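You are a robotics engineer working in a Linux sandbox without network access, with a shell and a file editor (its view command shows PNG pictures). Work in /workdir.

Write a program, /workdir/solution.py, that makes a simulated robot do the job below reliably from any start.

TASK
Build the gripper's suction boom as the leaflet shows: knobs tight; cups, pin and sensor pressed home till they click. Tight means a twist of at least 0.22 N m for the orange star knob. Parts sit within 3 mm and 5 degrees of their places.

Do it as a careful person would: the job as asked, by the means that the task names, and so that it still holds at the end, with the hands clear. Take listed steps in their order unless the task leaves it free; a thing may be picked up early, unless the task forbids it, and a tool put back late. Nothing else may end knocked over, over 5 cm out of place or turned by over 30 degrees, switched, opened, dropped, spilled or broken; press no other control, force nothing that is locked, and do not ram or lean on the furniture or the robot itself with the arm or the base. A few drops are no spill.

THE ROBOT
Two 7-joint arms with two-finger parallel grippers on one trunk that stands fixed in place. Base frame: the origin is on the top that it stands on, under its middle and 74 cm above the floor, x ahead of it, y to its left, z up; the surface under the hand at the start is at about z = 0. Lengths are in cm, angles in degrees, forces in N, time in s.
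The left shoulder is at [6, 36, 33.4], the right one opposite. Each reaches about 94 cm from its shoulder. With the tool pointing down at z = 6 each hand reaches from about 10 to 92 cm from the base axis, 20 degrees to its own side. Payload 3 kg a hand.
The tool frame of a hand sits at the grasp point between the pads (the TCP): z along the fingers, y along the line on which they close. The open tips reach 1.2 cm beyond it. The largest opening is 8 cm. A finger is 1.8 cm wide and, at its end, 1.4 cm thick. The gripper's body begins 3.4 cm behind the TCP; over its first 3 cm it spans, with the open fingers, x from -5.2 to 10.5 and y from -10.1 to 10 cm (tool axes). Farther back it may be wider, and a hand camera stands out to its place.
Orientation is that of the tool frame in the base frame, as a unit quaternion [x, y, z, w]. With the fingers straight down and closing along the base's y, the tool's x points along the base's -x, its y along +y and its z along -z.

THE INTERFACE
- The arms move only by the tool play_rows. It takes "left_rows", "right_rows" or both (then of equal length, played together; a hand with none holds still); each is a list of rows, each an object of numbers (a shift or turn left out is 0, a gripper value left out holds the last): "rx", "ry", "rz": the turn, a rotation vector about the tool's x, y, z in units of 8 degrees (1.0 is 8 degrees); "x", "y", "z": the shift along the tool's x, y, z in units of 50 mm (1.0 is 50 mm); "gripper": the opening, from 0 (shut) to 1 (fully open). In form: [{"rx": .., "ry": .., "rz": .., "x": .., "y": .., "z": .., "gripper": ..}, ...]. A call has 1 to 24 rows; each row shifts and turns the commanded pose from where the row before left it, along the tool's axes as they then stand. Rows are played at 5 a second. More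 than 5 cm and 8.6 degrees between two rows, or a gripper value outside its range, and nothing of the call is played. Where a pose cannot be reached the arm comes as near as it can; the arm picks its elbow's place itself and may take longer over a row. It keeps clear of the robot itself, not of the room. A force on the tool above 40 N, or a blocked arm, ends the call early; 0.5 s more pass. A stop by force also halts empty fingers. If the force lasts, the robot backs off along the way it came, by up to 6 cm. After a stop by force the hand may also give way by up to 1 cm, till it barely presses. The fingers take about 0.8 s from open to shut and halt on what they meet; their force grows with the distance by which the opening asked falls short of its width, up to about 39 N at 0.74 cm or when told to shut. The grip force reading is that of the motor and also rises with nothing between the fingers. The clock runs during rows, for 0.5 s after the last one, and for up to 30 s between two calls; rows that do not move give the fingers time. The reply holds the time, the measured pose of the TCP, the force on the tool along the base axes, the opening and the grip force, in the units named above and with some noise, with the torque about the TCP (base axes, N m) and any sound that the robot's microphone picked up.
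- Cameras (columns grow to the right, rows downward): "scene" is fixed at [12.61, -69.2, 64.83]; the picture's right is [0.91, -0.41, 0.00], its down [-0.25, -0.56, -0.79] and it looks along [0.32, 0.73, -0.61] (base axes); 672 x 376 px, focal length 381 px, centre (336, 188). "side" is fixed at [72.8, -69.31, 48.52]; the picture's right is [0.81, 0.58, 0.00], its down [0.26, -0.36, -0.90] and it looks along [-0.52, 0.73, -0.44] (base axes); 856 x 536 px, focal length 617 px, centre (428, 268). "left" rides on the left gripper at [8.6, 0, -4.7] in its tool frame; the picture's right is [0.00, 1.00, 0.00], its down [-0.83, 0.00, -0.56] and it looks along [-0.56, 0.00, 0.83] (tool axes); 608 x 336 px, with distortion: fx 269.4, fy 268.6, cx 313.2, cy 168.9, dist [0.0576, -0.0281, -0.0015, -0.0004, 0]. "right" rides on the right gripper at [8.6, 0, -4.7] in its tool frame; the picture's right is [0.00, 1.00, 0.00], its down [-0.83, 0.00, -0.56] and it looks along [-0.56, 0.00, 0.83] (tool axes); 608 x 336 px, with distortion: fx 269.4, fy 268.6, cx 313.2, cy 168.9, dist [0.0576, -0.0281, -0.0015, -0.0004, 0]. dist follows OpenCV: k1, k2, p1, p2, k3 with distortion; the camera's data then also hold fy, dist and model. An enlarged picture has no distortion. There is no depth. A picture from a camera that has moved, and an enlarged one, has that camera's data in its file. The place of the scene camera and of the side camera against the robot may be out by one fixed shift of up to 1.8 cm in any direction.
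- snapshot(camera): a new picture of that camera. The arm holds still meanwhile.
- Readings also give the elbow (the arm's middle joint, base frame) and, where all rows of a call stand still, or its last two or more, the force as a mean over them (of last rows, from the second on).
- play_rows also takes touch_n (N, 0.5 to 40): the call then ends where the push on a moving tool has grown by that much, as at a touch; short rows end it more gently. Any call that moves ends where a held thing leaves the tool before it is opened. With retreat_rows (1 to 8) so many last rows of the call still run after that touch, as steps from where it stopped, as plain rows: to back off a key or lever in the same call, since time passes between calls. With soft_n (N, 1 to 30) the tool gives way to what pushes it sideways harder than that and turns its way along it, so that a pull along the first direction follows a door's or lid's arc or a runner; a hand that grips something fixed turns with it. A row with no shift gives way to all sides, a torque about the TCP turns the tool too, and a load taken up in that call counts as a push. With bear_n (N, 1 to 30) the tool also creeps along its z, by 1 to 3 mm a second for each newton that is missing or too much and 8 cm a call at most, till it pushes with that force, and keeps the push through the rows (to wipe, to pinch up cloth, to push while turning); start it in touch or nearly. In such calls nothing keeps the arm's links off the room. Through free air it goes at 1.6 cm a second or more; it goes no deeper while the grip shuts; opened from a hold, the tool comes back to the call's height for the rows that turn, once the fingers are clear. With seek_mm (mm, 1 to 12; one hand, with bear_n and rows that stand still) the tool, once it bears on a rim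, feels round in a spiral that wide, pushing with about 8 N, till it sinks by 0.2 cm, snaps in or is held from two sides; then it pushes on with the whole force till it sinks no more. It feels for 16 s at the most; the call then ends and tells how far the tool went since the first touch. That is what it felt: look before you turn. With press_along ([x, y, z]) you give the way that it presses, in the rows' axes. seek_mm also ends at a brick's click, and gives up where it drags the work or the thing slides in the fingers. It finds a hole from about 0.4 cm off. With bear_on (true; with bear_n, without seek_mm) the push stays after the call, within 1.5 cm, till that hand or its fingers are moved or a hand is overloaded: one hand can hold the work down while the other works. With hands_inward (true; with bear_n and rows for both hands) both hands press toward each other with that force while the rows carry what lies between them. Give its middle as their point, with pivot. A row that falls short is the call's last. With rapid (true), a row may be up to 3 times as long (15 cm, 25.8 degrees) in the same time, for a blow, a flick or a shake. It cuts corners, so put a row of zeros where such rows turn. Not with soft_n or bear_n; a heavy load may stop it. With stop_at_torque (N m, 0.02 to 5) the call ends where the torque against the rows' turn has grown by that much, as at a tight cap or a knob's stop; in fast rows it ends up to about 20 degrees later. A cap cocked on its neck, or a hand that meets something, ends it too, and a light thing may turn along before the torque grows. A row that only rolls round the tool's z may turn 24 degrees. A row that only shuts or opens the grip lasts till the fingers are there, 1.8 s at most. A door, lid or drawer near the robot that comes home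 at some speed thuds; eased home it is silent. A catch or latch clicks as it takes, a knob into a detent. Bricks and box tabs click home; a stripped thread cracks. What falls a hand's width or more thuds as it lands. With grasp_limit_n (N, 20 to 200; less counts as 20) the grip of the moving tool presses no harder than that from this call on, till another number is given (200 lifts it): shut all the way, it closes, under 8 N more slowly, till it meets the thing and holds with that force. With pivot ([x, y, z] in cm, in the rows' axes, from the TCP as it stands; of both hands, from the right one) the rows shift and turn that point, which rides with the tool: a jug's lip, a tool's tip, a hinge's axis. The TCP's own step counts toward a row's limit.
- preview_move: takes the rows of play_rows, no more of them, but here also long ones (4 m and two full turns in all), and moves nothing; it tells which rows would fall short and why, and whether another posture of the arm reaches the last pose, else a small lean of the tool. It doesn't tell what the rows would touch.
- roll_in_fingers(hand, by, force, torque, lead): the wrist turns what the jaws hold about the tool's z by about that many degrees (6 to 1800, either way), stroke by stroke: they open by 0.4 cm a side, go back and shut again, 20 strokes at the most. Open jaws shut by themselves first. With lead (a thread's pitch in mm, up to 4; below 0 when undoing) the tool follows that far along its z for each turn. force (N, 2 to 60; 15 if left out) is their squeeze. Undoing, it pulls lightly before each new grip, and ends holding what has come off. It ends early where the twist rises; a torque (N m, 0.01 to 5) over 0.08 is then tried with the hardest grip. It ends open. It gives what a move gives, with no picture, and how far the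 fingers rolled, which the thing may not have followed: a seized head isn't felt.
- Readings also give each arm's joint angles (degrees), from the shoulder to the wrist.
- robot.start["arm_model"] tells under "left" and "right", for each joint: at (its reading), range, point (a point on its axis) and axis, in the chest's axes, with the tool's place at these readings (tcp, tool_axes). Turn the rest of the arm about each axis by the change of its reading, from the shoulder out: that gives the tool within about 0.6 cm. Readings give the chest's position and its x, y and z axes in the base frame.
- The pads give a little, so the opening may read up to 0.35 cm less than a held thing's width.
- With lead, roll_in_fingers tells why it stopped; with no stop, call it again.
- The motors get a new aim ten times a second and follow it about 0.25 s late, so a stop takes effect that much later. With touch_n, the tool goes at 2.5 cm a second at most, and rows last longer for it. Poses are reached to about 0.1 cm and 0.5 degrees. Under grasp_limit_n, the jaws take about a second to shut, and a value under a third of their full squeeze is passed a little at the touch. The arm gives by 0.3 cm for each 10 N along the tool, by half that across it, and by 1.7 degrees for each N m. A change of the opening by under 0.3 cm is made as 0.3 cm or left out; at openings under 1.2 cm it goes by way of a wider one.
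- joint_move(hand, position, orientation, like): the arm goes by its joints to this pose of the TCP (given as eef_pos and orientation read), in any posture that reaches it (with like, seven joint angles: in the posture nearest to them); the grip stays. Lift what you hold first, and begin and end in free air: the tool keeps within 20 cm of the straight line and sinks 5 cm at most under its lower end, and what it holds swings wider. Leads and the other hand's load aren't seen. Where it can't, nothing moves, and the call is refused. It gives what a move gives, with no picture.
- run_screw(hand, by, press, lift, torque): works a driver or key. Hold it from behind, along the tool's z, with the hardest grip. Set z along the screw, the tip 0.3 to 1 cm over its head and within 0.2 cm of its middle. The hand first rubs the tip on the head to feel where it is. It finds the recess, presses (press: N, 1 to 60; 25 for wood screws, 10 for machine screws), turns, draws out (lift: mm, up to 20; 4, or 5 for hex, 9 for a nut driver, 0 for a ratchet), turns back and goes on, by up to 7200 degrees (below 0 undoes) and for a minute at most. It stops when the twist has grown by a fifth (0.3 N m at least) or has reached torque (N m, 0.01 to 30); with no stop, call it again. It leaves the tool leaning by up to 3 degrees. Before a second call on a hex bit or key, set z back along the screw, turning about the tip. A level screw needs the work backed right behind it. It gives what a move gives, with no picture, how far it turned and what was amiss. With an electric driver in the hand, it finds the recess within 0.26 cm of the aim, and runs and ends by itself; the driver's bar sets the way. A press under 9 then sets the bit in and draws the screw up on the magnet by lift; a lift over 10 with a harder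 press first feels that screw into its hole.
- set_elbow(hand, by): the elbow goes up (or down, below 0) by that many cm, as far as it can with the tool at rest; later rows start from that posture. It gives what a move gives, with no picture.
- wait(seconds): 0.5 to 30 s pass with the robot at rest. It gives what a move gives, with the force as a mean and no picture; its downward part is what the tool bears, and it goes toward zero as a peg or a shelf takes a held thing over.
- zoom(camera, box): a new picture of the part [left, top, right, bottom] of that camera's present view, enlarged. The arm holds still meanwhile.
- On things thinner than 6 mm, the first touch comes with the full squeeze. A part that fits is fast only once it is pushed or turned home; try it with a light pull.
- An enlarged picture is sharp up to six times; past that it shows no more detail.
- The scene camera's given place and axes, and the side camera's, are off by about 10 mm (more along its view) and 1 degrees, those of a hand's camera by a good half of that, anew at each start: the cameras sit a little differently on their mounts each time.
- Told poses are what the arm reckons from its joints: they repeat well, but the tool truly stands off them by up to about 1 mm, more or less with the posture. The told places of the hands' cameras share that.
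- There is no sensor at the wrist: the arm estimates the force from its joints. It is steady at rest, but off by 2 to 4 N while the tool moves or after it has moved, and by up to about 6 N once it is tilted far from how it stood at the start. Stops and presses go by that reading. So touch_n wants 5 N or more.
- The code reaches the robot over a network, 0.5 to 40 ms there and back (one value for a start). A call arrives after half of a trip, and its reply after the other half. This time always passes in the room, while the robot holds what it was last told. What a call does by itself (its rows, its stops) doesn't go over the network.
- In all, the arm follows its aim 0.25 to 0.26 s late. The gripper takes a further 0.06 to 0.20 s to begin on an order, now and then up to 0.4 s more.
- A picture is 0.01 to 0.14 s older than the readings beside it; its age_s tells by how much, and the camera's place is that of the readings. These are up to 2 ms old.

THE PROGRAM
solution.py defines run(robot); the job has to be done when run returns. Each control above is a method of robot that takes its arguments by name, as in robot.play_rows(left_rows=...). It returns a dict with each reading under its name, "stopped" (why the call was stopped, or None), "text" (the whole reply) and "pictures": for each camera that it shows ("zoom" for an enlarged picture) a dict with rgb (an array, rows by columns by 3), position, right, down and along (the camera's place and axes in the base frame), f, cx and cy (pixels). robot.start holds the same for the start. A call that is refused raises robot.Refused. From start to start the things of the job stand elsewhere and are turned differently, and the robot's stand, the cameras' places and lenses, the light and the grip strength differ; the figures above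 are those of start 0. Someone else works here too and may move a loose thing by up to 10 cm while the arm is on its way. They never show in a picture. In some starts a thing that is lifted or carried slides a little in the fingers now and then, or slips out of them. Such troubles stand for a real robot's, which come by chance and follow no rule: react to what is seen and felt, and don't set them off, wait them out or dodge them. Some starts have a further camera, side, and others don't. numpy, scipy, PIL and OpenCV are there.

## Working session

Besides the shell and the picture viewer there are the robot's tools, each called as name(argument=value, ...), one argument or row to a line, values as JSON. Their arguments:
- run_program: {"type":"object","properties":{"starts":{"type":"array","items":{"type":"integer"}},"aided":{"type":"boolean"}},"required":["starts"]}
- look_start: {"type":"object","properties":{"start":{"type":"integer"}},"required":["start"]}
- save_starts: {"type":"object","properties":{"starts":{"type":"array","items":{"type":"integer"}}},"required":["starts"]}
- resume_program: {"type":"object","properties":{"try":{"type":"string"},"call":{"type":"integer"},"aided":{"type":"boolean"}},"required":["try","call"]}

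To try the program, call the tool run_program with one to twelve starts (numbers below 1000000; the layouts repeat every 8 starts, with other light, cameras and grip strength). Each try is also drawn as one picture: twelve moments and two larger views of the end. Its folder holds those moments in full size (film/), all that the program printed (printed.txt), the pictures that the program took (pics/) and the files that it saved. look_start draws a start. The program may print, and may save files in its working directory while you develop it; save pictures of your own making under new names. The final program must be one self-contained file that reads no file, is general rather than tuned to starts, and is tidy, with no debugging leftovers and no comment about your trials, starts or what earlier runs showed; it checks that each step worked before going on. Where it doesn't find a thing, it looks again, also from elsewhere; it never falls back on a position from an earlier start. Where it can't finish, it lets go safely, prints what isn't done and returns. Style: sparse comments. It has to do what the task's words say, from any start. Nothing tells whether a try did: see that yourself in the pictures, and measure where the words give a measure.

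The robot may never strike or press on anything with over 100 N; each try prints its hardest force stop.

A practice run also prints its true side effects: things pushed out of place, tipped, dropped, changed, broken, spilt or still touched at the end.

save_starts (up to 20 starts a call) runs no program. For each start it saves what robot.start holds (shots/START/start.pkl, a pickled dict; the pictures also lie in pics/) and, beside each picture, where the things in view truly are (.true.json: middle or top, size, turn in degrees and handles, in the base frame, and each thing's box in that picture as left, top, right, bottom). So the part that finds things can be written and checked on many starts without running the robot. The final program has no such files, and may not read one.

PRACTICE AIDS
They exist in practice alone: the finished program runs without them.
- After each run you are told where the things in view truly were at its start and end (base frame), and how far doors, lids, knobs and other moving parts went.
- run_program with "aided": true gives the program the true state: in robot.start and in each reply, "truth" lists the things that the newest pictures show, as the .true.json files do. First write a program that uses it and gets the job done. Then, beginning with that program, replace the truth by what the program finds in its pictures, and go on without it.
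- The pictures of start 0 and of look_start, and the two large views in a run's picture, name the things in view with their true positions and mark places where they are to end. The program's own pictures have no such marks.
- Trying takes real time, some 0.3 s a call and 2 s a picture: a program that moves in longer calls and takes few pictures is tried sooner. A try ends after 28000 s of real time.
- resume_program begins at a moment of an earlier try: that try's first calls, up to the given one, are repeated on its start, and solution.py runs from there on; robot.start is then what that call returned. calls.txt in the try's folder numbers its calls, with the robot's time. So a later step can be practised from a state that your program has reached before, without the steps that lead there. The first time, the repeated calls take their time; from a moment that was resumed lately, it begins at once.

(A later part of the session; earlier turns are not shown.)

```bash
cd /workdir; cat dev/p3_motion.py
```

```text
# ---------------------------------------------------------------- one arm

FULL_OPENING, SHUT = 8.0, 0.3
CAMERA_TILT = 34.0
WRIST, WRIST_OFFSET, UPPER_ARM, FOREARM = 20.7, 8.8, 32.7, 39.3
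SHOULDER_BULGE = (0, -4, 0)


def axes_of(data):
    u, _, v = np.linalg.svd(np.c_[data['right'], data['down'], data['along']])
    return u @ v


def between(a, b, step, swing=8.0):
    """Poses on the straight way from a to b, without a."""
    turn = turn_between(a, b)
    count = max(1, math.ceil(gap(a, b) / step - 1e-6), math.ceil(np.linalg.norm(turn) / swing - 1e-6))
    return [pose_of(a[:3, 3] + share * (b[:3, 3] - a[:3, 3]), (a @ twist(np.r_[0, 0, 0, share * turn]))[:3, :3])
            for share in np.arange(1, count + 1) / count]


def through(poses, step, swing=8.0):
    return [pose for a, b in zip(poses, poses[1:]) for pose in between(a, b, step, swing)]


class Hand:
    def __init__(self, robot, side):
        self.robot, self.side = robot, side
        self.outward = 1 if side == 'left' else -1
        self.reply = robot.start
        self.model = {name: np.array(robot.start['arm_model'][side][name], float)
                      for name in ('at', 'range', 'point', 'axis', 'tcp', 'tool_axes')}
        self.chest = frame(*robot.start['chest position'])
        shoulders = {name: carried(self.chest, robot.start['arm_model'][name]['point'][0]) for name in ('left', 'right')}
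        self.shoulder = shoulders.pop(side).tolist()
        self.neighbour = (shoulders.popitem()[1] + SHOULDER_BULGE).tolist()
        self.lens = robot.start['pictures'][side]
        self.told_mount = inverse(self.pose) @ pose_of(self.lens['position'], axes_of(self.lens))
        self.mount = self.told_mount
        self.commanded = self.pose
        self.load = self.origin = self.look = self.held_width = None
        self.sounds, self.bumped, self.elbow_limit = [], False, math.inf

    def reading(self, name):
        return self.reply[f'{self.side}_{name}']

    @property
    def pose(self):
        return pose_of(self.reading('eef_pos'), Rotation.from_quat(self.reading('orientation')).as_matrix())

    @property
    def opening(self):
        return self.reading('opening')

    @property
    def joints(self):
        return np.array(self.reading('joint angles'), float)

    @property
    def aim(self):
        """The commanded pose; the load moves with it."""
        return self.commanded

    @aim.setter
    def aim(self, pose):
        if self.load:
            self.load.pose = pose @ inverse(self.commanded) @ self.load.pose
        self.commanded = pose

    def rows(self, poses):
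        """Rows to the poses, in the steps of 0.01 cm and 0.01 degrees that the robot takes, and the pose where they end."""
        rows, end = [], self.aim
        for pose in poses:
            step = np.r_[carried(inverse(end), pose[:3, 3]), turn_between(end, pose)].round(2)
            rows.append(dict(zip(('x', 'y', 'z', 'rx', 'ry', 'rz'), (step / (5, 5, 5, 8, 8, 8)).tolist())))
            end = end @ twist(step)
        return rows, end

    def play(self, poses, opening=None, rest=1, **options):
        """Plays the poses as rows and tells whether they ran to their end."""
        if self.outward > 0 and gap(self.aim, poses[-1]) > 2 and self.elbow_clear(self.joints, poses, margin=0)[1] < len(poses):
            log('ELBOW GUARD')
            return False
        poses = [*poses, *[poses[-1]] * rest]
        for first in range(0, len(poses), 24):
            rows, end = self.rows(poses[first:first + 24])
            if opening is not None and first == 0:
                rows[0]['gripper'] = min(1.0, opening / FULL_OPENING)
            self.reply = self.robot.play_rows(**{self.side + '_rows': rows}, **options)
            self.sounds += self.reply.get('heard', '').replace(',', ' ').split()
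            pose = self.pose
            if self.reply['stopped'] or 'out of reach' in self.reply['text']:
                self.aim = pose
                return False
            self.aim = end
        return True

    def go(self, poses, step=3.0, **options):
        """Moves through free air, by feel after a bump, and backs off where it cannot go on."""
        way = [self.aim, *through([self.aim, *poses], step)]
        if self.play(way[1:], **options, **({'touch_n': 15} if self.bumped else {})):
            error = np.r_[carried(inverse(self.aim), self.pose[:3, 3]), turn_between(self.aim, self.pose)]
            self.aim, self.bumped = self.aim @ twist(0.3 * error), False
            return
        why = self.reply['stopped']
        if 'left the tool' not in (why or ''):
            reached = np.argmin([gap(pose, self.aim) + np.linalg.norm(turn_between(pose, self.aim)) / 3 for pose in way])
            self.play(through([self.aim, *way[max(0, reached - 8):max(1, reached)][::-1]], step))
            self.bumped = bool(why)
        raise Trouble(f'the {self.side} hand was stopped: {why}') if why else OutOfReach(f'the {self.side} hand fell short')

    def feel(self, pose, step, force=6.0):
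        """Moves toward the pose and tells whether the hand met something."""
        return not self.play(between(self.aim, pose, step), rest=0, touch_n=force)

    def grip(self, opening, **options):
        self.play([self.aim], opening, rest=2, **options)

    def holds(self):
        return self.opening > max(SHUT, self.held_width - 0.9)

    def linkage(self, joints):
        """The tool's pose at these joint angles, a point on each joint's axis, and how each joint moves the tool."""
        model, pose, points, axes = self.model, self.chest, [], []
        turns = Rotation.from_rotvec(model['axis'] * (joints - model['at'])[:, None], degrees=True).as_matrix()
        for point, axis, turn in zip(model['point'], model['axis'], turns):
            points.append(carried(pose, point))
            axes.append(pose[:3, :3] @ axis)
            pose = pose @ pose_of(point - turn @ point, turn)
        tool = pose @ pose_of(model['tcp'], model['tool_axes'].T)
        return tool, np.array(points), np.c_[np.cross(axes, tool[:3, 3] - points) / 100, axes].T

    def posture(self, joints, pose):
        """The joint angles that the arm comes to on going to the pose, which it does by the least turns."""
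        low, high = self.model['range'].T
        for _ in range(3):
            tool, _, effect = self.linkage(joints)
            error = np.r_[(pose - tool)[:3, 3] / 100, tool[:3, :3] @ np.radians(turn_between(tool, pose))]
            for _ in range(2):
                change = np.degrees(effect.T @ np.linalg.solve(effect @ effect.T + 1e-4 * np.eye(6), error))
                effect = effect * np.where(change > 0, joints < high, joints > low)
            joints = np.clip(joints + change, low, high)
        return joints

    def elbow_clear(self, joints, poses, slack=13, margin=2):
        """For how many of the poses the elbow would stay within slack of the arm's upright plane, and off the fence."""
        limit = max(self.elbow_limit - margin, self.linkage(joints)[1][3, 1] + 0.1)
        strays = []
        for pose in poses:
            joints = self.posture(joints, pose)
            shoulder, elbow, wrist = self.linkage(joints)[1][[0, 3, 4]]
            if elbow[1] > limit:
                break
            across = np.cross(UP, wrist - shoulder)
            strays.append(max(abs((elbow - shoulder) @ across) / np.linalg.norm(across), abs(joints[2]) / 3.2) > slack)
        return [*strays, True].index(True), len(strays)

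    def swing_elbow(self, poses):
        """Swings the elbow, with the tool at rest, to where it best stays clear on the way through the poses."""
        start = self.posture(self.joints, self.aim)
        limit, ways = max(self.elbow_limit - 2, self.reading('elbow')[1] + 0.5), [[start]]
        for sign in (-1, 1):
            way, direction = [start], sign * np.linalg.svd(self.linkage(start)[2])[2][-1]
            for _ in range(16):
                idle = np.linalg.svd(self.linkage(way[-1])[2])[2][-1]
                direction = idle * np.sign(idle @ direction)
                joints = self.posture(way[-1] + 12 * direction, self.aim)
                tool, points, _ = self.linkage(joints)
                if gap(tool, self.aim) > 0.05 or points[3, 1] > limit or abs(joints[2]) > max(50, abs(start[2])):
                    break
                way = [*way, joints]
                ways.append(way)
        way = max(ways, key=lambda way: sum(self.elbow_clear(way[-1], poses)) - abs(way[-1][2]) / 8 - len(way) / 4)
        with suppress(self.robot.Refused):
            for joints in way[1:]:
                self.reply = self.robot.joint_move(hand=self.side, position=self.aim[:3, 3].tolist(), like=joints.tolist(),
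                                                   orientation=Rotation.from_matrix(self.aim[:3, :3]).as_quat().tolist())
                if self.reply['stopped']:
                    self.aim, self.bumped = self.pose, True
                    raise Trouble(f'the {self.side} elbow was stopped')
        log('SWING', len(way) - 1, start.round(), way[-1].round())

    def journey(self, poses, opening):
        """Moves through the poses, and swings the elbow back on the way where it would stray."""
        poses = through([self.aim, *poses], 3.0 if self.load else 4.0)
        while poses:
            if self.elbow_clear(self.joints, poses)[0] < len(poses):
                self.swing_elbow(poses)
            straight, safe = self.elbow_clear(self.joints, poses)
            count = straight or min(safe, 3)
            if not count:
                raise OutOfReach(f'the {self.side} elbow has no room')
            self.go(poses[:count], 4.5, opening=opening, rest=2)
            poses = poses[count:]

    def reaches(self, poses):
        picks = np.unique(np.linspace(0, len(poses) - 1, 24).round().astype(int))
        try:
            reply = self.robot.preview_move(**{self.side + '_rows': self.rows([poses[k] for k in picks])[0]})
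        except self.robot.Refused:
            return False
        return 'fall short' not in reply['text']

    def bearing(self, pose):
        """The pose's heading from the shoulder, and the tool's roll against that heading."""
        (xx, yx, _, x), (xy, yy, _, y) = pose[:2].tolist()
        heading = math.degrees(math.atan2(y - self.shoulder[1], x - self.shoulder[0]))
        middle = -45 * self.outward
        return heading, middle + wrap(math.degrees(math.atan2(-xy - yx, yy - xx)) - heading - middle)

    def polar(self, pose):
        """Radius, heading and height about the shoulder, and the tool's roll and lean against that heading."""
        heading, roll = self.bearing(pose)
        up = frame(yaw=-heading)[:3, :3] @ -pose[:3, 2]
        swing = np.array([-up[1], up[0]]) * math.degrees(math.acos(np.clip(up[2], -1, 1))) / (math.hypot(*up[:2]) + 1e-12)
        return np.array([math.dist(pose[:2, 3], self.shoulder[:2]), heading, pose[2, 3], roll, *swing])

    def from_polar(self, radius, heading, z, roll=0.0, swing_x=0.0, swing_y=0.0):
        return frame(*self.shoulder[:2], z, heading) @ twist([radius, 0, 0, swing_x, swing_y, 0]) @ frame(yaw=roll) @ DOWN

    def arc(self, a, b):
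        """Poses from a to b that keep off the shoulder and inside the range of the last joint."""
        start, end = self.polar(a), self.polar(b)
        change = np.abs(end - start)
        count = math.ceil(max(gap(a, b) / 5, (change[1] + change[3] + change[4:].sum()) / 15, 1))
        return [self.from_polar(*(start + (end - start) * k / count)) for k in range(1, count)] + [b]

    def wrist(self, pose):
        (dx, x), (dy, y), (dz, z) = pose[:3, 2:].tolist()
        heading = math.atan2(y - self.shoulder[1], x - self.shoulder[0])
        cos, sin = math.cos(heading), math.sin(heading)
        outward = dx * cos + dy * sin
        offset = WRIST_OFFSET / (math.hypot(dz, outward) + 1e-9)
        return x - WRIST * dx + offset * dz * cos, y - WRIST * dy + offset * dz * sin, z - WRIST * dz - offset * outward

    def forearm(self, wrist):
        """The frame at the wrist whose z points to the elbow, as that stands over the arm."""
        x, y, z = (a - b for a, b in zip(wrist, self.shoulder))
        span = math.hypot(x, y, z)
        bend = math.acos(min(1.0, (FOREARM ** 2 + span ** 2 - UPPER_ARM ** 2) / (2 * FOREARM * span)))
        return frame(*wrist, math.degrees(math.atan2(y, x)), math.degrees(bend - math.asin(z / span)) - 90)

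    def room(self, around, poses, opening):
        """The least distance that the hand, its wrist and the forearm have to spare at these poses."""
        least = around.room(poses, opening)
        if least > 0:
            wrists = [self.wrist(pose) for pose in poses if lean(pose) > 20 or math.dist(pose[:3, 3], self.shoulder) > 58]
            if wrists:
                least = min(least, around.spare(WRIST_HOUSING, [frame(*wrist) for wrist in wrists]) - 0.5)
            if far := [self.forearm(wrist) for wrist in wrists if wrist[0] > 45 and wrist[2] < 36]:
                least = min(least, around.spare(FOREARM_TUBE, far) - 0.5)
        return least

    def strain(self, pose):
        """How awkward the pose is for the arm; infinite where it is out of the question."""
        heading, roll = self.bearing(pose)
        wrist = self.wrist(pose)
        span = math.dist(wrist, self.shoulder)
        roll = abs(roll + 45 * self.outward)
        apart = math.dist(wrist, self.neighbour)
        if not 21.5 < span < 71 or roll > 160 or abs(heading) > 110 or apart < 18.5:
            return math.inf
        if self.outward > 0 and wrist[1] + FOREARM * self.forearm(wrist)[1, 2] > self.elbow_limit - 2:
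            return math.inf
        return (max(0, 24 - span) * 0.5 + max(0, span - 58) * 0.15 + max(0, roll - 115) * 0.06 + roll * 0.002
                + max(0, -heading * self.outward - 70) * 0.1 + max(0, 23 - apart) * 0.8 + max(0, 15 - wrist[2]) * 0.5)

    def eased(self, pose):
        """The pose, taken farther from the shoulder where it would fold the arm up."""
        place = self.polar(pose)
        while place[0] < 40 and self.strain(self.from_polar(*place)) > 1.2:
            place[0] += 2
        return self.from_polar(*place)

    def picture(self, things=None, border=1.0):
        """A picture of the things, enlarged, or of the whole view."""
        size = np.array(self.lens['rgb'].shape[1::-1], float)
        middle, half = size / 2, size / 2
        if things:
            local = carried(inverse(self.pose @ self.mount), np.vstack([thing.points(1.0) for thing in things]))
            depth = np.maximum(local[:, 2:], 3.0)
            pixels = local[:, :2] / depth * self.lens['f'] + (self.lens['cx'], self.lens['cy'])
            pad = border * self.lens['f'] / np.median(depth)
            low, high = np.clip([pixels.min(0) - pad, pixels.max(0) + pad], 0, size)
            half = size / 2 * np.clip(((high - low) / size).max(), 0.2, 1)
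            middle = np.clip((low + high) / 2, half, size - half)
        reply = self.robot.zoom(camera=self.side, box=np.r_[middle - half, middle + half].round().astype(int).tolist())
        data = reply['pictures']['zoom']
        tool = pose_of(self.reading('eef_pos'), axes_of(data) @ self.told_mount[:3, :3].T)
        return Picture(data, self, tool, self.opening)

    def viewing(self, point, span, yaw, tilt=-CAMERA_TILT):
        """The tool pose from which the camera looks at the point."""
        pose = frame(yaw=yaw, pitch=-tilt) @ DOWN
        return shifted(pose, *(np.asarray(point) - carried(pose @ self.mount, (0, 0, span))))
```

```bash
cd /workdir; cat dev/p5_plan.py
```

```text
# ---------------------------------------------------------------- planning

# A part is gripped at (u, 0, z) of its frame, where it has that width, with the hand turned by spin and tilted about
# the closing line. A skew lets the closing jaws swing the part round; stroke is the turn of one grip on a knob.
# A grip that is made up for a part as it lies has a hold instead: the tool's shift and turn in the part's frame.
Grasp = namedtuple('Grasp', 'u z width spin tilt skew stroke cost use roll hold', defaults=(0, None))
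Plan = namedtuple('Plan', 'cost hand part grasp way seat final', defaults=(False,))
NO_PLAN = Plan(math.inf, *[None] * 5)
HANDLES = {'arm': [*((u, 0, 2.4) for u in (-1.7, 0, 1.7, 3.5, 5.2)), (0, 0, 0.3), (0, 0, 0.8), (5, 0, 4.4), (5, 0, 5.3)],
           'block': [*((1.7 * k, 0, 2.4) for k in range(-3, 4)), *((0, v, z) for v in (-1, 0, 1) for z in (0.3, 0.8))],
           **{kind: [(0, 0, z) for z in heights] for kind, heights in (
               ('knob', (0.2, 1.8, 2.4)), ('spring', (0.6, 1.65, 2.7)), ('cup', (0.6, 2.2, 2.7, 3.8)),
               ('sensor', (2.8, 4.4, 5.8, 7.0)), ('pin', (2.8, 4.4, 5.8, 7.0, 7.6, 8.1)))}}
ROUND = {'spring': (2.4, 1.95), 'cup': (2.5, 4.1), 'sensor': (5.9, 1.8), 'pin': (7.2, 1.4)}
HOVER = {'arm': 5.0, 'block': 5.0, 'knob': 3.0, 'spring': 5.8, 'cup': 2.6, 'sensor': 3.0, 'pin': 3.0}
APPROACH = 6.0
Sweep = namedtuple('Sweep', 'gain hand rod grasp poses outcome')
BALL = 0.8
FINGER_BALLS = np.array([(0, y, z) for y in (-0.7, 0.7) for z in np.linspace(0.4, -1.6, 5)])
DETOUR = 1.0


@lru_cache(None)
def grasps(kind):
    """The grips on a part: those fit to mount it, those that only carry it, and fingertips that drag it."""
    result, spins = [], range(0, 360, 15)
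    for tilt in (0, -12, 12, -24, 24, -35, 35, -45):
        if kind == 'block':
            result += [Grasp(u, 3.2 if abs(u) < 3 else 2.9, 3.6, spin, tilt, skew, 0, abs(u) / 8 + abs(skew) / 20, 'mount')
                       for u in np.linspace(-5.2, 5.2, 13).round(1) for spin in (0, 180) for skew in range(-48, 49, 8)
                       if abs(u) + abs(skew) / 19 < 5.3]
            result += [Grasp(u, 3.0, SHUT, spin, tilt, 0, 0, 3 + abs(u) / 4, 'drag', roll)
                       for u in (0, -1.9, 1.9) for spin in spins for roll in (0, -14, 14) if -30 < tilt <= 0]
        elif kind == 'knob':
            ways = [(2.8, 0, 0.5, 'carry'), (2.3, 0, 0, 'carry')]
            ways += [(2.3, stroke, cost + abs(tilt) / 10, 'mount') for stroke, cost in ((180, 0), (120, 0.4), (60, 1.4))
                     if abs(tilt) < 30]
            result += [Grasp(0, z, {0: 2.97, 10: 3.18, 20: 3.32}[abs(off)], spin + off, tilt, 0, stroke, cost + abs(off) / 15, use)
                       for spin in spins[::4] for off in (0, -10, 10, -20, 20) for z, stroke, cost, use in ways]
        elif kind == 'arm':
            result += [Grasp(5, 5.0, 1.2, spin, tilt, 0, 0, 0, 'carry' if spin else 'mount') for spin in spins]
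        else:
            result += [Grasp(0, *ROUND[kind], spin, tilt, 0, 0, 0, 'mount') for spin in spins]
    return result


def tool_at(point, spin, tilt, roll):
    return frame(*point, spin, -tilt) @ twist([0, 0, 0, roll, 0, 0]) @ DOWN


def fingertips(pose):
    """The tool pose that has the shut fingers' lowest corner where the pose has the TCP."""
    low_x, low_y = np.sign(pose[2, :2].round(3))
    return pose @ frame(0.9 * low_x, (1.4 + SHUT / 2) * low_y, -1.2)


def made_up(part, tool, width, cost, use):
    hold = np.r_[carried(inverse(part.pose), tool[:3, 3]), turn_between(part.pose, tool)]
    return Grasp(0, 0, width, 0, 0, 0, 0, cost, use, 0, tuple(hold))


def fallen_grasps(part):
    """The grips on a fallen part: square ones that can turn it, and others that scoop it up as it comes."""
    points = Thing(part.kind, part.pose).points(0.25)
    result = []
    for handle, spin, tilt, roll in product(HANDLES[part.kind], range(0, 360, 15),
                                            (-54, -45, -40, -33, -24, -12, 0, 10, 18, 25, 32), (0, -14, 14)):
        pose = tool_at(carried(part.pose, handle), heading_of(part.pose) + spin, tilt, roll)
        line = np.abs(pose[:3, 1] @ part.pose[:3, :3])
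        across = line[2] < 0.1 and (part.kind not in ('arm', 'block') or handle[2] > 3)
        square = not roll and (across or line.max() > 0.995)
        lowest = points[:, 2].min() + 0.22 + np.abs(pose[2, :3]) @ (0.9, 3.0, 1.2)
        for lift in (0, 0.45, 0.9) if square else (0, 0.6) if tilt in (-45, -24, 0, 18) else ():
            tool = shifted(pose, z=max(0, lowest - pose[2, 3]) + lift)
            x, y, z = carried(inverse(tool), points).T
            pad, heart = ((np.abs(x) < size) & (z < depth) & (z > -1) for size, depth in ((0.9, 1.2), (0.6, 0.6) if square else (0.9, 0.7)))
            if heart.sum() > 5 and 0.8 < np.ptp(y[pad]) < min(np.ptp(y[heart]) + 0.08, FULL_OPENING - 1.2):
                tool = tool @ frame(0, (y[pad].min() + y[pad].max()) / 2)
                slant = -tool[:3, 2] @ part.pose[:3, 2]
                cost = 2 * lift + 0.15 * math.dist(tool[:3, 3], part.middle()) + (0 if square else 3 + 3 * (1 - line.max()))
                if square and part.kind in RODS and slant > 0.37 and handle[2] > 4:
                    result.append(made_up(part, tool, np.ptp(y[pad]), cost + 3 * (0.7 - slant), 'mount'))
                else:
                    result.append(made_up(part, tool, np.ptp(y[pad]), cost, 'carry' if square else 'scoop'))
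    return result


@lru_cache(None)
def final_grasps(kind):
    """The grips that mount a part from the table."""
    return [grasp for grasp in (fallen_grasps(rests(kind)[0]) if kind in RODS else grasps(kind))
            if grasp.use == 'mount' and not grasp.skew]


@lru_cache(50000)
def held_at(grasp):
    if grasp.hold:
        return twist(grasp.hold)
    pose = tool_at((grasp.u, 0, grasp.z), grasp.spin, grasp.tilt, grasp.roll)
    return fingertips(pose) if grasp.use == 'drag' else pose


def swung(pose, grasp, share=1.0):
    """The part's pose once the jaws have swung it by that share of the skew."""
    return pose @ frame(grasp.u, yaw=share * grasp.skew) @ frame(-grasp.u) if grasp.skew else pose


def pick_pose(pose, grasp):
    return swung(pose, grasp) @ held_at(grasp)


def wide(kind, grasp, picking=False):
    """The opening with which the fingers go round the part."""
    skew = math.radians(abs(grasp.skew)) * picking
    width = (grasp.width + 2 * math.sin(skew)) / math.cos(skew)
    return width if grasp.use == 'drag' else min(FULL_OPENING, width + {'cup': 2.2, 'knob': 1.2}.get(kind, 1.4))


def crowding(spare):
    return math.inf if spare < 0 else 2.5 * max(0.0, 0.8 - spare) + 15 * max(0.0, 0.2 - spare)


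@lru_cache(None)
def alone(kind):
    return Obstacles([Thing(kind, frame(z=50))])


@lru_cache(None)
def slips_on(kind, grasp, way):
    """Whether the open hand, coming from that direction in the part's frame, keeps clear of the part itself."""
    poses = [shifted(pick_pose(frame(z=50), grasp), *np.multiply(way, d)) for d in (0, 1, 2, 4, 6)]
    if grasp.hold and alone(kind).room(poses[:1], grasp.width) < -0.3:
        return False
    return alone(kind).room(poses, wide(kind, grasp, True)) > -0.15


def pick_cost(hand, part, grasp, around):
    """The cost of taking the part with this grasp, and the direction in which the hand comes and goes."""
    pose, opening = pick_pose(part.pose, grasp), wide(part.kind, grasp, True)
    cost = crowding(hand.room(around, [pose], opening))
    if cost == math.inf:
        return cost, None
    seated = part.points()[:, 2].min() > 0.3
    least = min(0.3, around.beside(part, [part.pose])) - 0.1
    if grasp.skew and around.beside(part, [swung(part.pose, grasp, k / 4) for k in range(1, 5)]) < least:
        return math.inf, None
    ways = [(0, UP)] + [(0.3, -pose[:3, 2])] * (lean(pose) > 5 and not seated)
    ways += [(1.5, levelled(pose)[:3, :3] @ (side, 0, 0.08)) for side in (-1, 1) if grasp.hold and not seated]
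    for extra, way in ways:
        motions = [frame(*way * d) for d in (0.7, 1.5, 2.5, 4, APPROACH)]
        motions = np.array(motions + [shifted(motions[-1], z=z) for z in (3, 6)])
        total = max(cost, crowding(hand.room(around, motions @ pose, opening)))
        if total < math.inf and (seated or around.beside(part, motions @ swung(part.pose, grasp)) >= least):
            if grasp.use == 'drag' or slips_on(part.kind, grasp, tuple(np.round(way @ part.pose[:3, :3], 1))):
                return total + extra + hand.strain(motions[4] @ pose) / 2, way
    return math.inf, None


def place_poses(kind, grasp, seat, mounting):
    pose = seat @ held_at(grasp)
    poses = [shifted(pose, z=z) for z in (HOVER[kind] if mounting else 3.0, 1.5, 0)]
    return poses + [seat @ frame(yaw=-yaw) @ held_at(grasp) for yaw in range(15, grasp.stroke * mounting + 1, 15)]


def place_cost(hand, kind, grasp, seat, around):
    """The cost of mounting a part on the seat with this grasp, and the seat turned as suits the hand best."""
    options = []
    for turn in (0,) if SYMMETRY.get(kind) == 360 else range(0, 360, 15):
        turned = seat @ frame(yaw=turn)
        poses = place_poses(kind, grasp, turned, True)
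        options.append((max(hand.strain(pose) for pose in poses), turned, poses))
    best = (math.inf, seat)
    for strain, turned, poses in sorted(options, key=lambda option: option[0]):
        if strain >= best[0]:
            break
        cost = strain + 0.4 * crowding(hand.room(around, poses, wide(kind, grasp)) + 0.1)
        if cost < best[0]:
            best = (cost, turned)
    return best


def turnings(part, grasp):
    """Poses over the origin in which the grasp can leave a fallen part, with their costs and the turns still needed."""
    hold, options = held_at(grasp), []
    tools = [part.pose @ hold] if grasp.use == 'scoop' else [tool_at((0, 0, 0), 0, tilt, 0) for tilt in range(-66, 33, 3)]
    for tool in tools:
        held = Thing(part.kind, tool @ inverse(hold))
        off, turns, rest = nearest_rest(held)
        if off < (45 if turns else {'block': 32, 'arm': 26}.get(part.kind, 20)) or grasp.use == 'scoop':
            options.append((15 * turns + off / (20 if turns else 8) + lean(tool) / 30, turns, held, rest))
    for cost, turns, held, rest in sorted(options, key=lambda option: option[0]):
        pose = grounded(held.moved(frame(yaw=-heading_of(rest.pose)))).pose
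        if alone(part.kind).room([pose @ hold], wide(part.kind, grasp)) > 0.05:
            yield cost, turns, pose


def anywhere(hand, grasp):
    return 0, frame()


def plans(hands, part, around, placing, choice, final=False):
    """Ways to take the part and set it down, the cheapest first; placing(hand, grasp) rates the latter."""
    options = []
    for grasp in choice:
        pose = pick_pose(part.pose, grasp)
        if pose[2, 2] < -0.55:
            options += [(hand.strain(pose) + lean(pose) / 30 + grasp.cost, hand, grasp, None) for hand in hands]
    queue = [(option[0], k, *option[1:]) for k, option in enumerate(options)]
    heapq.heapify(queue)
    while queue and queue[0][0] < math.inf:
        cost, k, hand, grasp, plan = heapq.heappop(queue)
        if plan:
            yield plan
            continue
        extra, way = pick_cost(hand, part, grasp, around)
        if extra < math.inf:
            alike = grasp._replace(skew=0, cost=0, spin=grasp.spin * (SYMMETRY.get(part.kind) == 360))
            more, seat = placing(hand, alike)
            if more < math.inf:
                plan = Plan(cost + extra + more, hand, part, grasp, way, seat @ frame(yaw=alike.spin - grasp.spin), final)
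                heapq.heappush(queue, (plan.cost, k, hand, grasp, plan))


class Planner:
    """Plans how a part gets onto a seat: at once, or by way of a better spot on the table."""

    def __init__(self, hands, world, part, seat, later=None):
        self.hands, self.boom, self.part = hands, world.boom, part
        self.around = world.around(part)
        self.later = later or self.around
        self.choice = grasps(part.kind) if upright(part) else fallen_grasps(part)
        self.mounting = lru_cache(None)(lambda hand, grasp: place_cost(hand, part.kind, grasp, seat, self.later))
        self.turnings = lru_cache(None)(lambda grasp: list(islice(turnings(part, grasp), 2)))

    def direct(self, hands):
        part = self.part
        sure = upright(part) or self.around.beside(part, [part.pose]) > 0.6 and nearest_rest(part)[0] < 1
        return plans(hands, part, self.later, self.mounting, [grasp for grasp in self.choice if grasp.use == 'mount' and sure], True)

    def onward(self, pose, detour=math.inf):
        """The cost of getting the part from the pose to the seat, with a further detour at that cost if need be."""
        def placing(hand, grasp):
            cost, seat = self.mounting(hand, grasp)
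            return min(cost, detour), seat

        return DETOUR + next(plans(self.hands, self.part.at(pose), self.later, placing, final_grasps(self.part.kind)), NO_PLAN).cost

    def freedom(self, places):
        """How far each of the places on the table is from any other thing."""
        things = list({*self.around.things, *self.later.things})
        return distance(things, places[:, None] * (1, 1, 0) + np.outer((1, 4, 7, 10), UP), 20.0).min(1)

    @cached_property
    def places(self):
        """Free places on the table with the cost of going there; a fallen part needs more room."""
        part, standing = self.part, upright(self.part)
        grid = np.mgrid[-18:21:2, -34:41:2, 0:1] if standing else np.mgrid[-18:27:2, -48:47:2, 0:1]
        grid = carried(self.boom.pose, grid.reshape(3, -1).T)
        free = self.freedom(grid) - 1 - np.abs(rests(part.kind)[0].points()[:, :2]).max()
        away = np.linalg.norm(grid - part.pose[:3, 3], axis=1)
        costs = np.where((free > 1.5) & (away > 2), away / 20 + 0.4 * np.maximum(0, (5 if standing else 11) - free), math.inf)
        chosen = []
        for k in np.argsort(costs)[:np.isfinite(costs).sum()]:
            if len(chosen) < (8 if standing else 18) and all(math.dist(grid[k], place) > (6 if standing else 9) for _, place in chosen):
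                chosen.append((costs[k], grid[k]))
        return chosen

    @cached_property
    def spots(self):
        """Frames on the table for the part as it is wanted, and the cost of getting there and on to the seat."""
        part, result = self.part, []
        ready = rests(part.kind)[0].pose if part.kind in RODS else frame()
        for (cost, place), turn in product(self.places, range(0, 360, 30)):
            if turn == 0 or part.kind in LONG:
                onward = self.onward(frame(*place, turn) @ ready, math.inf if upright(part) else 25.0)
            result.append((cost + onward, frame(*place, turn)))
        return sorted(result, key=lambda spot: spot[0])

    @cached_property
    def stopovers(self):
        """Frames on the table for the part as it lies, and the cost of getting there and of turning it then."""
        lying = grounded(self.part.moved(frame(yaw=-heading_of(self.part.pose))))
        turning = [grasp for grasp in self.choice if grasp.use == 'carry'
                   and any(turns < nearest_rest(lying)[1] for _, turns, _ in self.turnings(grasp))]
        return [(cost + min(14, next(plans(self.hands, lying.moved(frame(*place, turn)), self.around, anywhere, turning), NO_PLAN).cost), frame(*place, turn))
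                for (cost, place), turn in product(self.places, range(0, 360, 30))]

    @cached_property
    def slides(self):
        """Poses to which the part can be dragged, and the cost of getting there and on to the seat."""
        part, result = self.part, []
        least = min(0.4, self.around.beside(part, [part.pose])) - 0.1
        for length, heading in product((1.5, 3, 4.5, 6, 8), range(0, 360, 20)):
            goal = shifted(part.pose, *carried(frame(yaw=heading_of(part.pose) + heading), (length, 0, 0)))
            if self.around.beside(part, between(part.pose, goal, 0.7)) >= least:
                result.append((length / 8 + self.onward(goal, 5.0), goal))
        return sorted(result, key=lambda spot: spot[0])

    def goals(self, grasp):
        if grasp.use == 'drag':
            return self.slides
        if not grasp.hold:
            return [] if self.part.kind in RODS else self.spots
        return sorted(((cost + more, spot @ pose) for more, turns, pose in self.turnings(grasp)
                       for cost, spot in (self.stopovers if turns and self.part.kind not in RODS else self.spots)),
                      key=lambda goal: goal[0])

    def placing(self, hand, grasp):
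        best = (math.inf, None)
        for cost, goal in self.goals(grasp):
            if cost >= best[0]:
                break
            if grasp.use == 'drag':
                poses = [pose @ held_at(grasp) for pose in (*between(self.part.pose, goal, 1.5), shifted(goal, z=3))]
            else:
                poses = place_poses(self.part.kind, grasp, goal, False)
                poses += [poses[-1] @ frame(z=-5)] * bool(grasp.hold)
            cost += max(map(hand.strain, poses))
            if cost < best[0]:
                cost += crowding(hand.room(self.around, poses, wide(self.part.kind, grasp)))
            if cost < best[0]:
                best = (cost, goal)
        return best

    def indirect(self, hands):
        return plans(hands, self.part, self.around, lru_cache(None)(self.placing), self.choice)


def shoved(part, balls, strokes):
    """The part's poses at each step while each set of balls goes through its stroke; it stays where they would ride over it."""
    middle = part.middle()
    inertia = ((part.points() - middle)[:, :2] ** 2).sum(1).mean()
    poses, sound, result = np.tile(frame(*middle), (len(balls), 1, 1)), True, []
    for share in np.linspace(0, 1, 31):
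        local = (balls + share * strokes[:, None] - poses[:, None, :3, 3]) @ poses[:, :3, :3]
        nearest = local[np.arange(len(local)), distance([part], local + middle, 1.0).argmin(1)]
        here, *beside = distance([part], nearest + middle + 0.05 * np.eye(4, 3, -1)[:, None], 1.0)
        push = (here - beside).T / 0.05
        sound &= (here > BALL) | (push[:, 2] > -0.62)
        lever = np.cross(nearest, push)[:, 2] / inertia
        amount = sound * np.maximum(0, BALL - here) / (1 + lever ** 2 * inertia)
        motions = np.tile(np.eye(4), (len(balls), 1, 1))
        motions[:, :3, :3] = Rotation.from_rotvec(np.outer(amount * lever, UP)).as_matrix()
        motions[:, :2, 3] = amount[:, None] * push[:, :2]
        poses = poses @ motions
        result.append(poses @ frame(*-middle) @ part.pose)
    return np.array(result)


def sweeps(hands, world, part, rod=None, grasp=None):
    """Strokes that push the part into the open, with the rod in that grasp or else with the shut fingers; the best first."""
    everything, others, rng = world.around(rod), world.around(rod, part), np.random.default_rng()
    held = [Thing(rod.kind, inverse(held_at(grasp)))] if rod else []
    opening = grasp.width if rod else SHUT
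    balls = carried(held[0].pose, np.outer(np.linspace(0.7, 6.1, 10), UP)) if rod else FINGER_BALLS
    solid = np.vstack([thing.points(1.0) for thing in (*fingers(np.eye(4), opening), Thing('', np.eye(4), BODY), *held)])

    def free(hand, around, poses):
        return (max(map(hand.strain, poses)) < 8 and hand.room(around, poses, opening) > 0.1
                and all(around.spare(thing.pieces, poses @ thing.pose, 0.2) > 0.2 for thing in held))

    def openness(poses):
        """How far the part lies out from the boom and from other things, and how much headroom there is beside it."""
        ends = np.array(bounds(part.pieces)) * ((1, 0, 0) if part.kind in ('arm', 'block') else UP)
        points = np.linspace(*ends, 3) @ poses[..., :3, :3].swapaxes(-1, -2) + poses[..., None, :3, 3]
        u, v, _ = np.moveaxis(carried(inverse(world.boom.pose), points), -1, 0)
        aside = np.minimum(np.abs(u), 13)
        porch = np.stack([np.sign(u) * np.maximum(aside, 9), v, 0 * v + 7.6], -1)[..., 1, :]
        room = distance(others.things, np.array([points[..., 1, :] * (1, 1, 0) + UP, carried(world.boom.pose, porch)]), 7.0)
        reach = np.min([np.linalg.norm(points[..., 1, :2] - hand.shoulder[:2], axis=-1) for hand in world.hands], 0)
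        return (aside.max(-1) + aside[..., 1] + room.sum(0) + np.minimum(reach, 24)) / 3

    @lru_cache(None)
    def way_in(k):
        hand, start = starts[k]
        for way in (UP, -start[:3, 2], *((start @ thing.pose)[:3, 2] for thing in held), *levelled(start)[:3, :1].T * [[1], [-1]]):
            way = [shifted(start, *way * d) for d in range(1, 9)]
            if free(hand, everything, np.array(way + [shifted(way[-1], z=z) for z in (2, 4, 6, 9)])):
                return way[-1]
        return None

    starts = []
    for spot in rng.choice(part.points(), 12000) + rng.normal(0, 1.8, (12000, 3)):
        start = tool_at((0, 0, 0), rng.uniform(0, 360), rng.uniform(-54, 32), rng.normal(0, 8))
        lowest = min(carried(start, balls), key=lambda ball: ball[2])
        start = shifted(start, *(spot - lowest)[:2], 0.55 - carried(start, solid)[:, 2].min())
        hand = min(hands, key=lambda hand: hand.strain(start))
        if len(starts) < 600 and free(hand, everything, start[None]):
            starts.append((hand, start))
    ways = list(product(range(len(starts)), carried(frame(), [frame(yaw=yaw)[:3, 0] * 9 for yaw in range(0, 360, 20)])))
    if not ways:
        return
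    outcomes = np.array([shoved(part, np.array([carried(starts[k][1], balls) + np.cross(stroke, UP) * miss for k, stroke in ways]),
                                np.array([stroke for _, stroke in ways]))[::5] for miss in (-0.025, 0.025)])
    gains = openness(outcomes).min(0) - openness(part.pose)
    for length, n in np.argwhere(gains > 0.4)[np.argsort(-gains[gains > 0.4], kind='stable')]:
        (hand, start), end = starts[ways[n][0]], shifted(starts[ways[n][0]][1], *ways[n][1] * length / 6)
        if way_in(ways[n][0]) is not None and free(hand, others, end[None]) and free(hand, others, np.array(between(start, end, 1.0))):
            if others.beside(part, outcomes[0, 1:length + 1, n]) > min(0.2, others.beside(part, [part.pose])) - 0.1:
                yield Sweep(gains[length, n], hand, rod, grasp, (way_in(ways[n][0]), start, end), outcomes[0, length, n])


def way_out(hand, around):
    """The nearby pose toward which the hand has most room."""
    ends = [shifted(hand.aim, *way * 4) for way in (-hand.aim[:3, 2], *np.eye(3), *-np.eye(3)[:2])]
    return max(ends, key=lambda end: sum(min(1, hand.room(around, [pose], hand.opening)) for pose in between(hand.aim, end, 0.5)))


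def route(hand, goal, around, opening):
    """Poses by which the hand and its load get to the goal clear of the things, low down if that can be; or None."""
    start, load = hand.aim, hand.load
    rng = np.random.default_rng(0)

    def spare(poses):
        least = hand.room(around, poses, opening)
        return min(least, around.spare(load.pieces, np.array(poses) @ inverse(start) @ load.pose)) if load else least

    floors = [(end, min(spare([end]), 0.3) - 0.1) for end in (start, goal)]

    def margin(pose):
        return min(1.2, *(floor + 0.25 * max(math.dist(pose[:2, 3], end[:2, 3]), np.linalg.norm(turn_between(pose, end)) / 8)
                          for end, floor in floors))

    def clear(a, b):
        poses = through([a, *hand.arc(a, b)], 1.5)
        chunks = [poses[first:first + 2] for first in range(0, len(poses), 2)]
        return (max(map(hand.strain, poses[:-1]), default=0) < max(hand.strain(a), hand.strain(b)) + 2
                and all(spare(some) >= min(map(margin, some)) for some in chunks[::2] + chunks[1::2]))

    def stations(end, scatter):
        """Poses near one end through which the way may lead, with their costs."""
        for lift in (0, 3, 6, 10, 15, 22):
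            for _ in range(8 if scatter else 1):
                change = scatter * rng.normal(size=6) * rng.integers(2, size=6)
                place = hand.polar(end) + change * (4, 7, 0, 25, 10, 10)
                place[2] = max(start[2, 3], goal[2, 3]) + lift
                station = hand.eased(hand.from_polar(*place)) if scatter or lift else hand.from_polar(*place)
                if hand.strain(station) < math.inf and clear(*((end, station) if end is start else (station, end))):
                    if not scatter or end is goal or hand.reaches(hand.arc(start, station)):
                        yield lift + np.abs(change).sum() + hand.strain(station), station

    def ways():
        yield [start, goal]
        for scatter in (0, 1, 2):
            pairs = product(list(stations(start, scatter)), list(stations(goal, scatter)))
            for (_, a), (_, b) in sorted(pairs, key=lambda pair: pair[0][0] + pair[1][0])[:150]:
                yield [start, a, b, goal]

    previews = 0
    for way in ways():
        if clear(*way[len(way) // 2 - 1:][:2]):
            poses = [pose for a, b in zip(way, way[1:]) if not np.allclose(a, b, atol=0.01) for pose in hand.arc(a, b)] or [goal]
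            if hand.reaches(poses):
                return poses
            previews += 1
            if previews > 25:
                break
    log('NO ROUTE', previews, dump((hand.side, start, goal, load, around.things, opening)))
    return None
```

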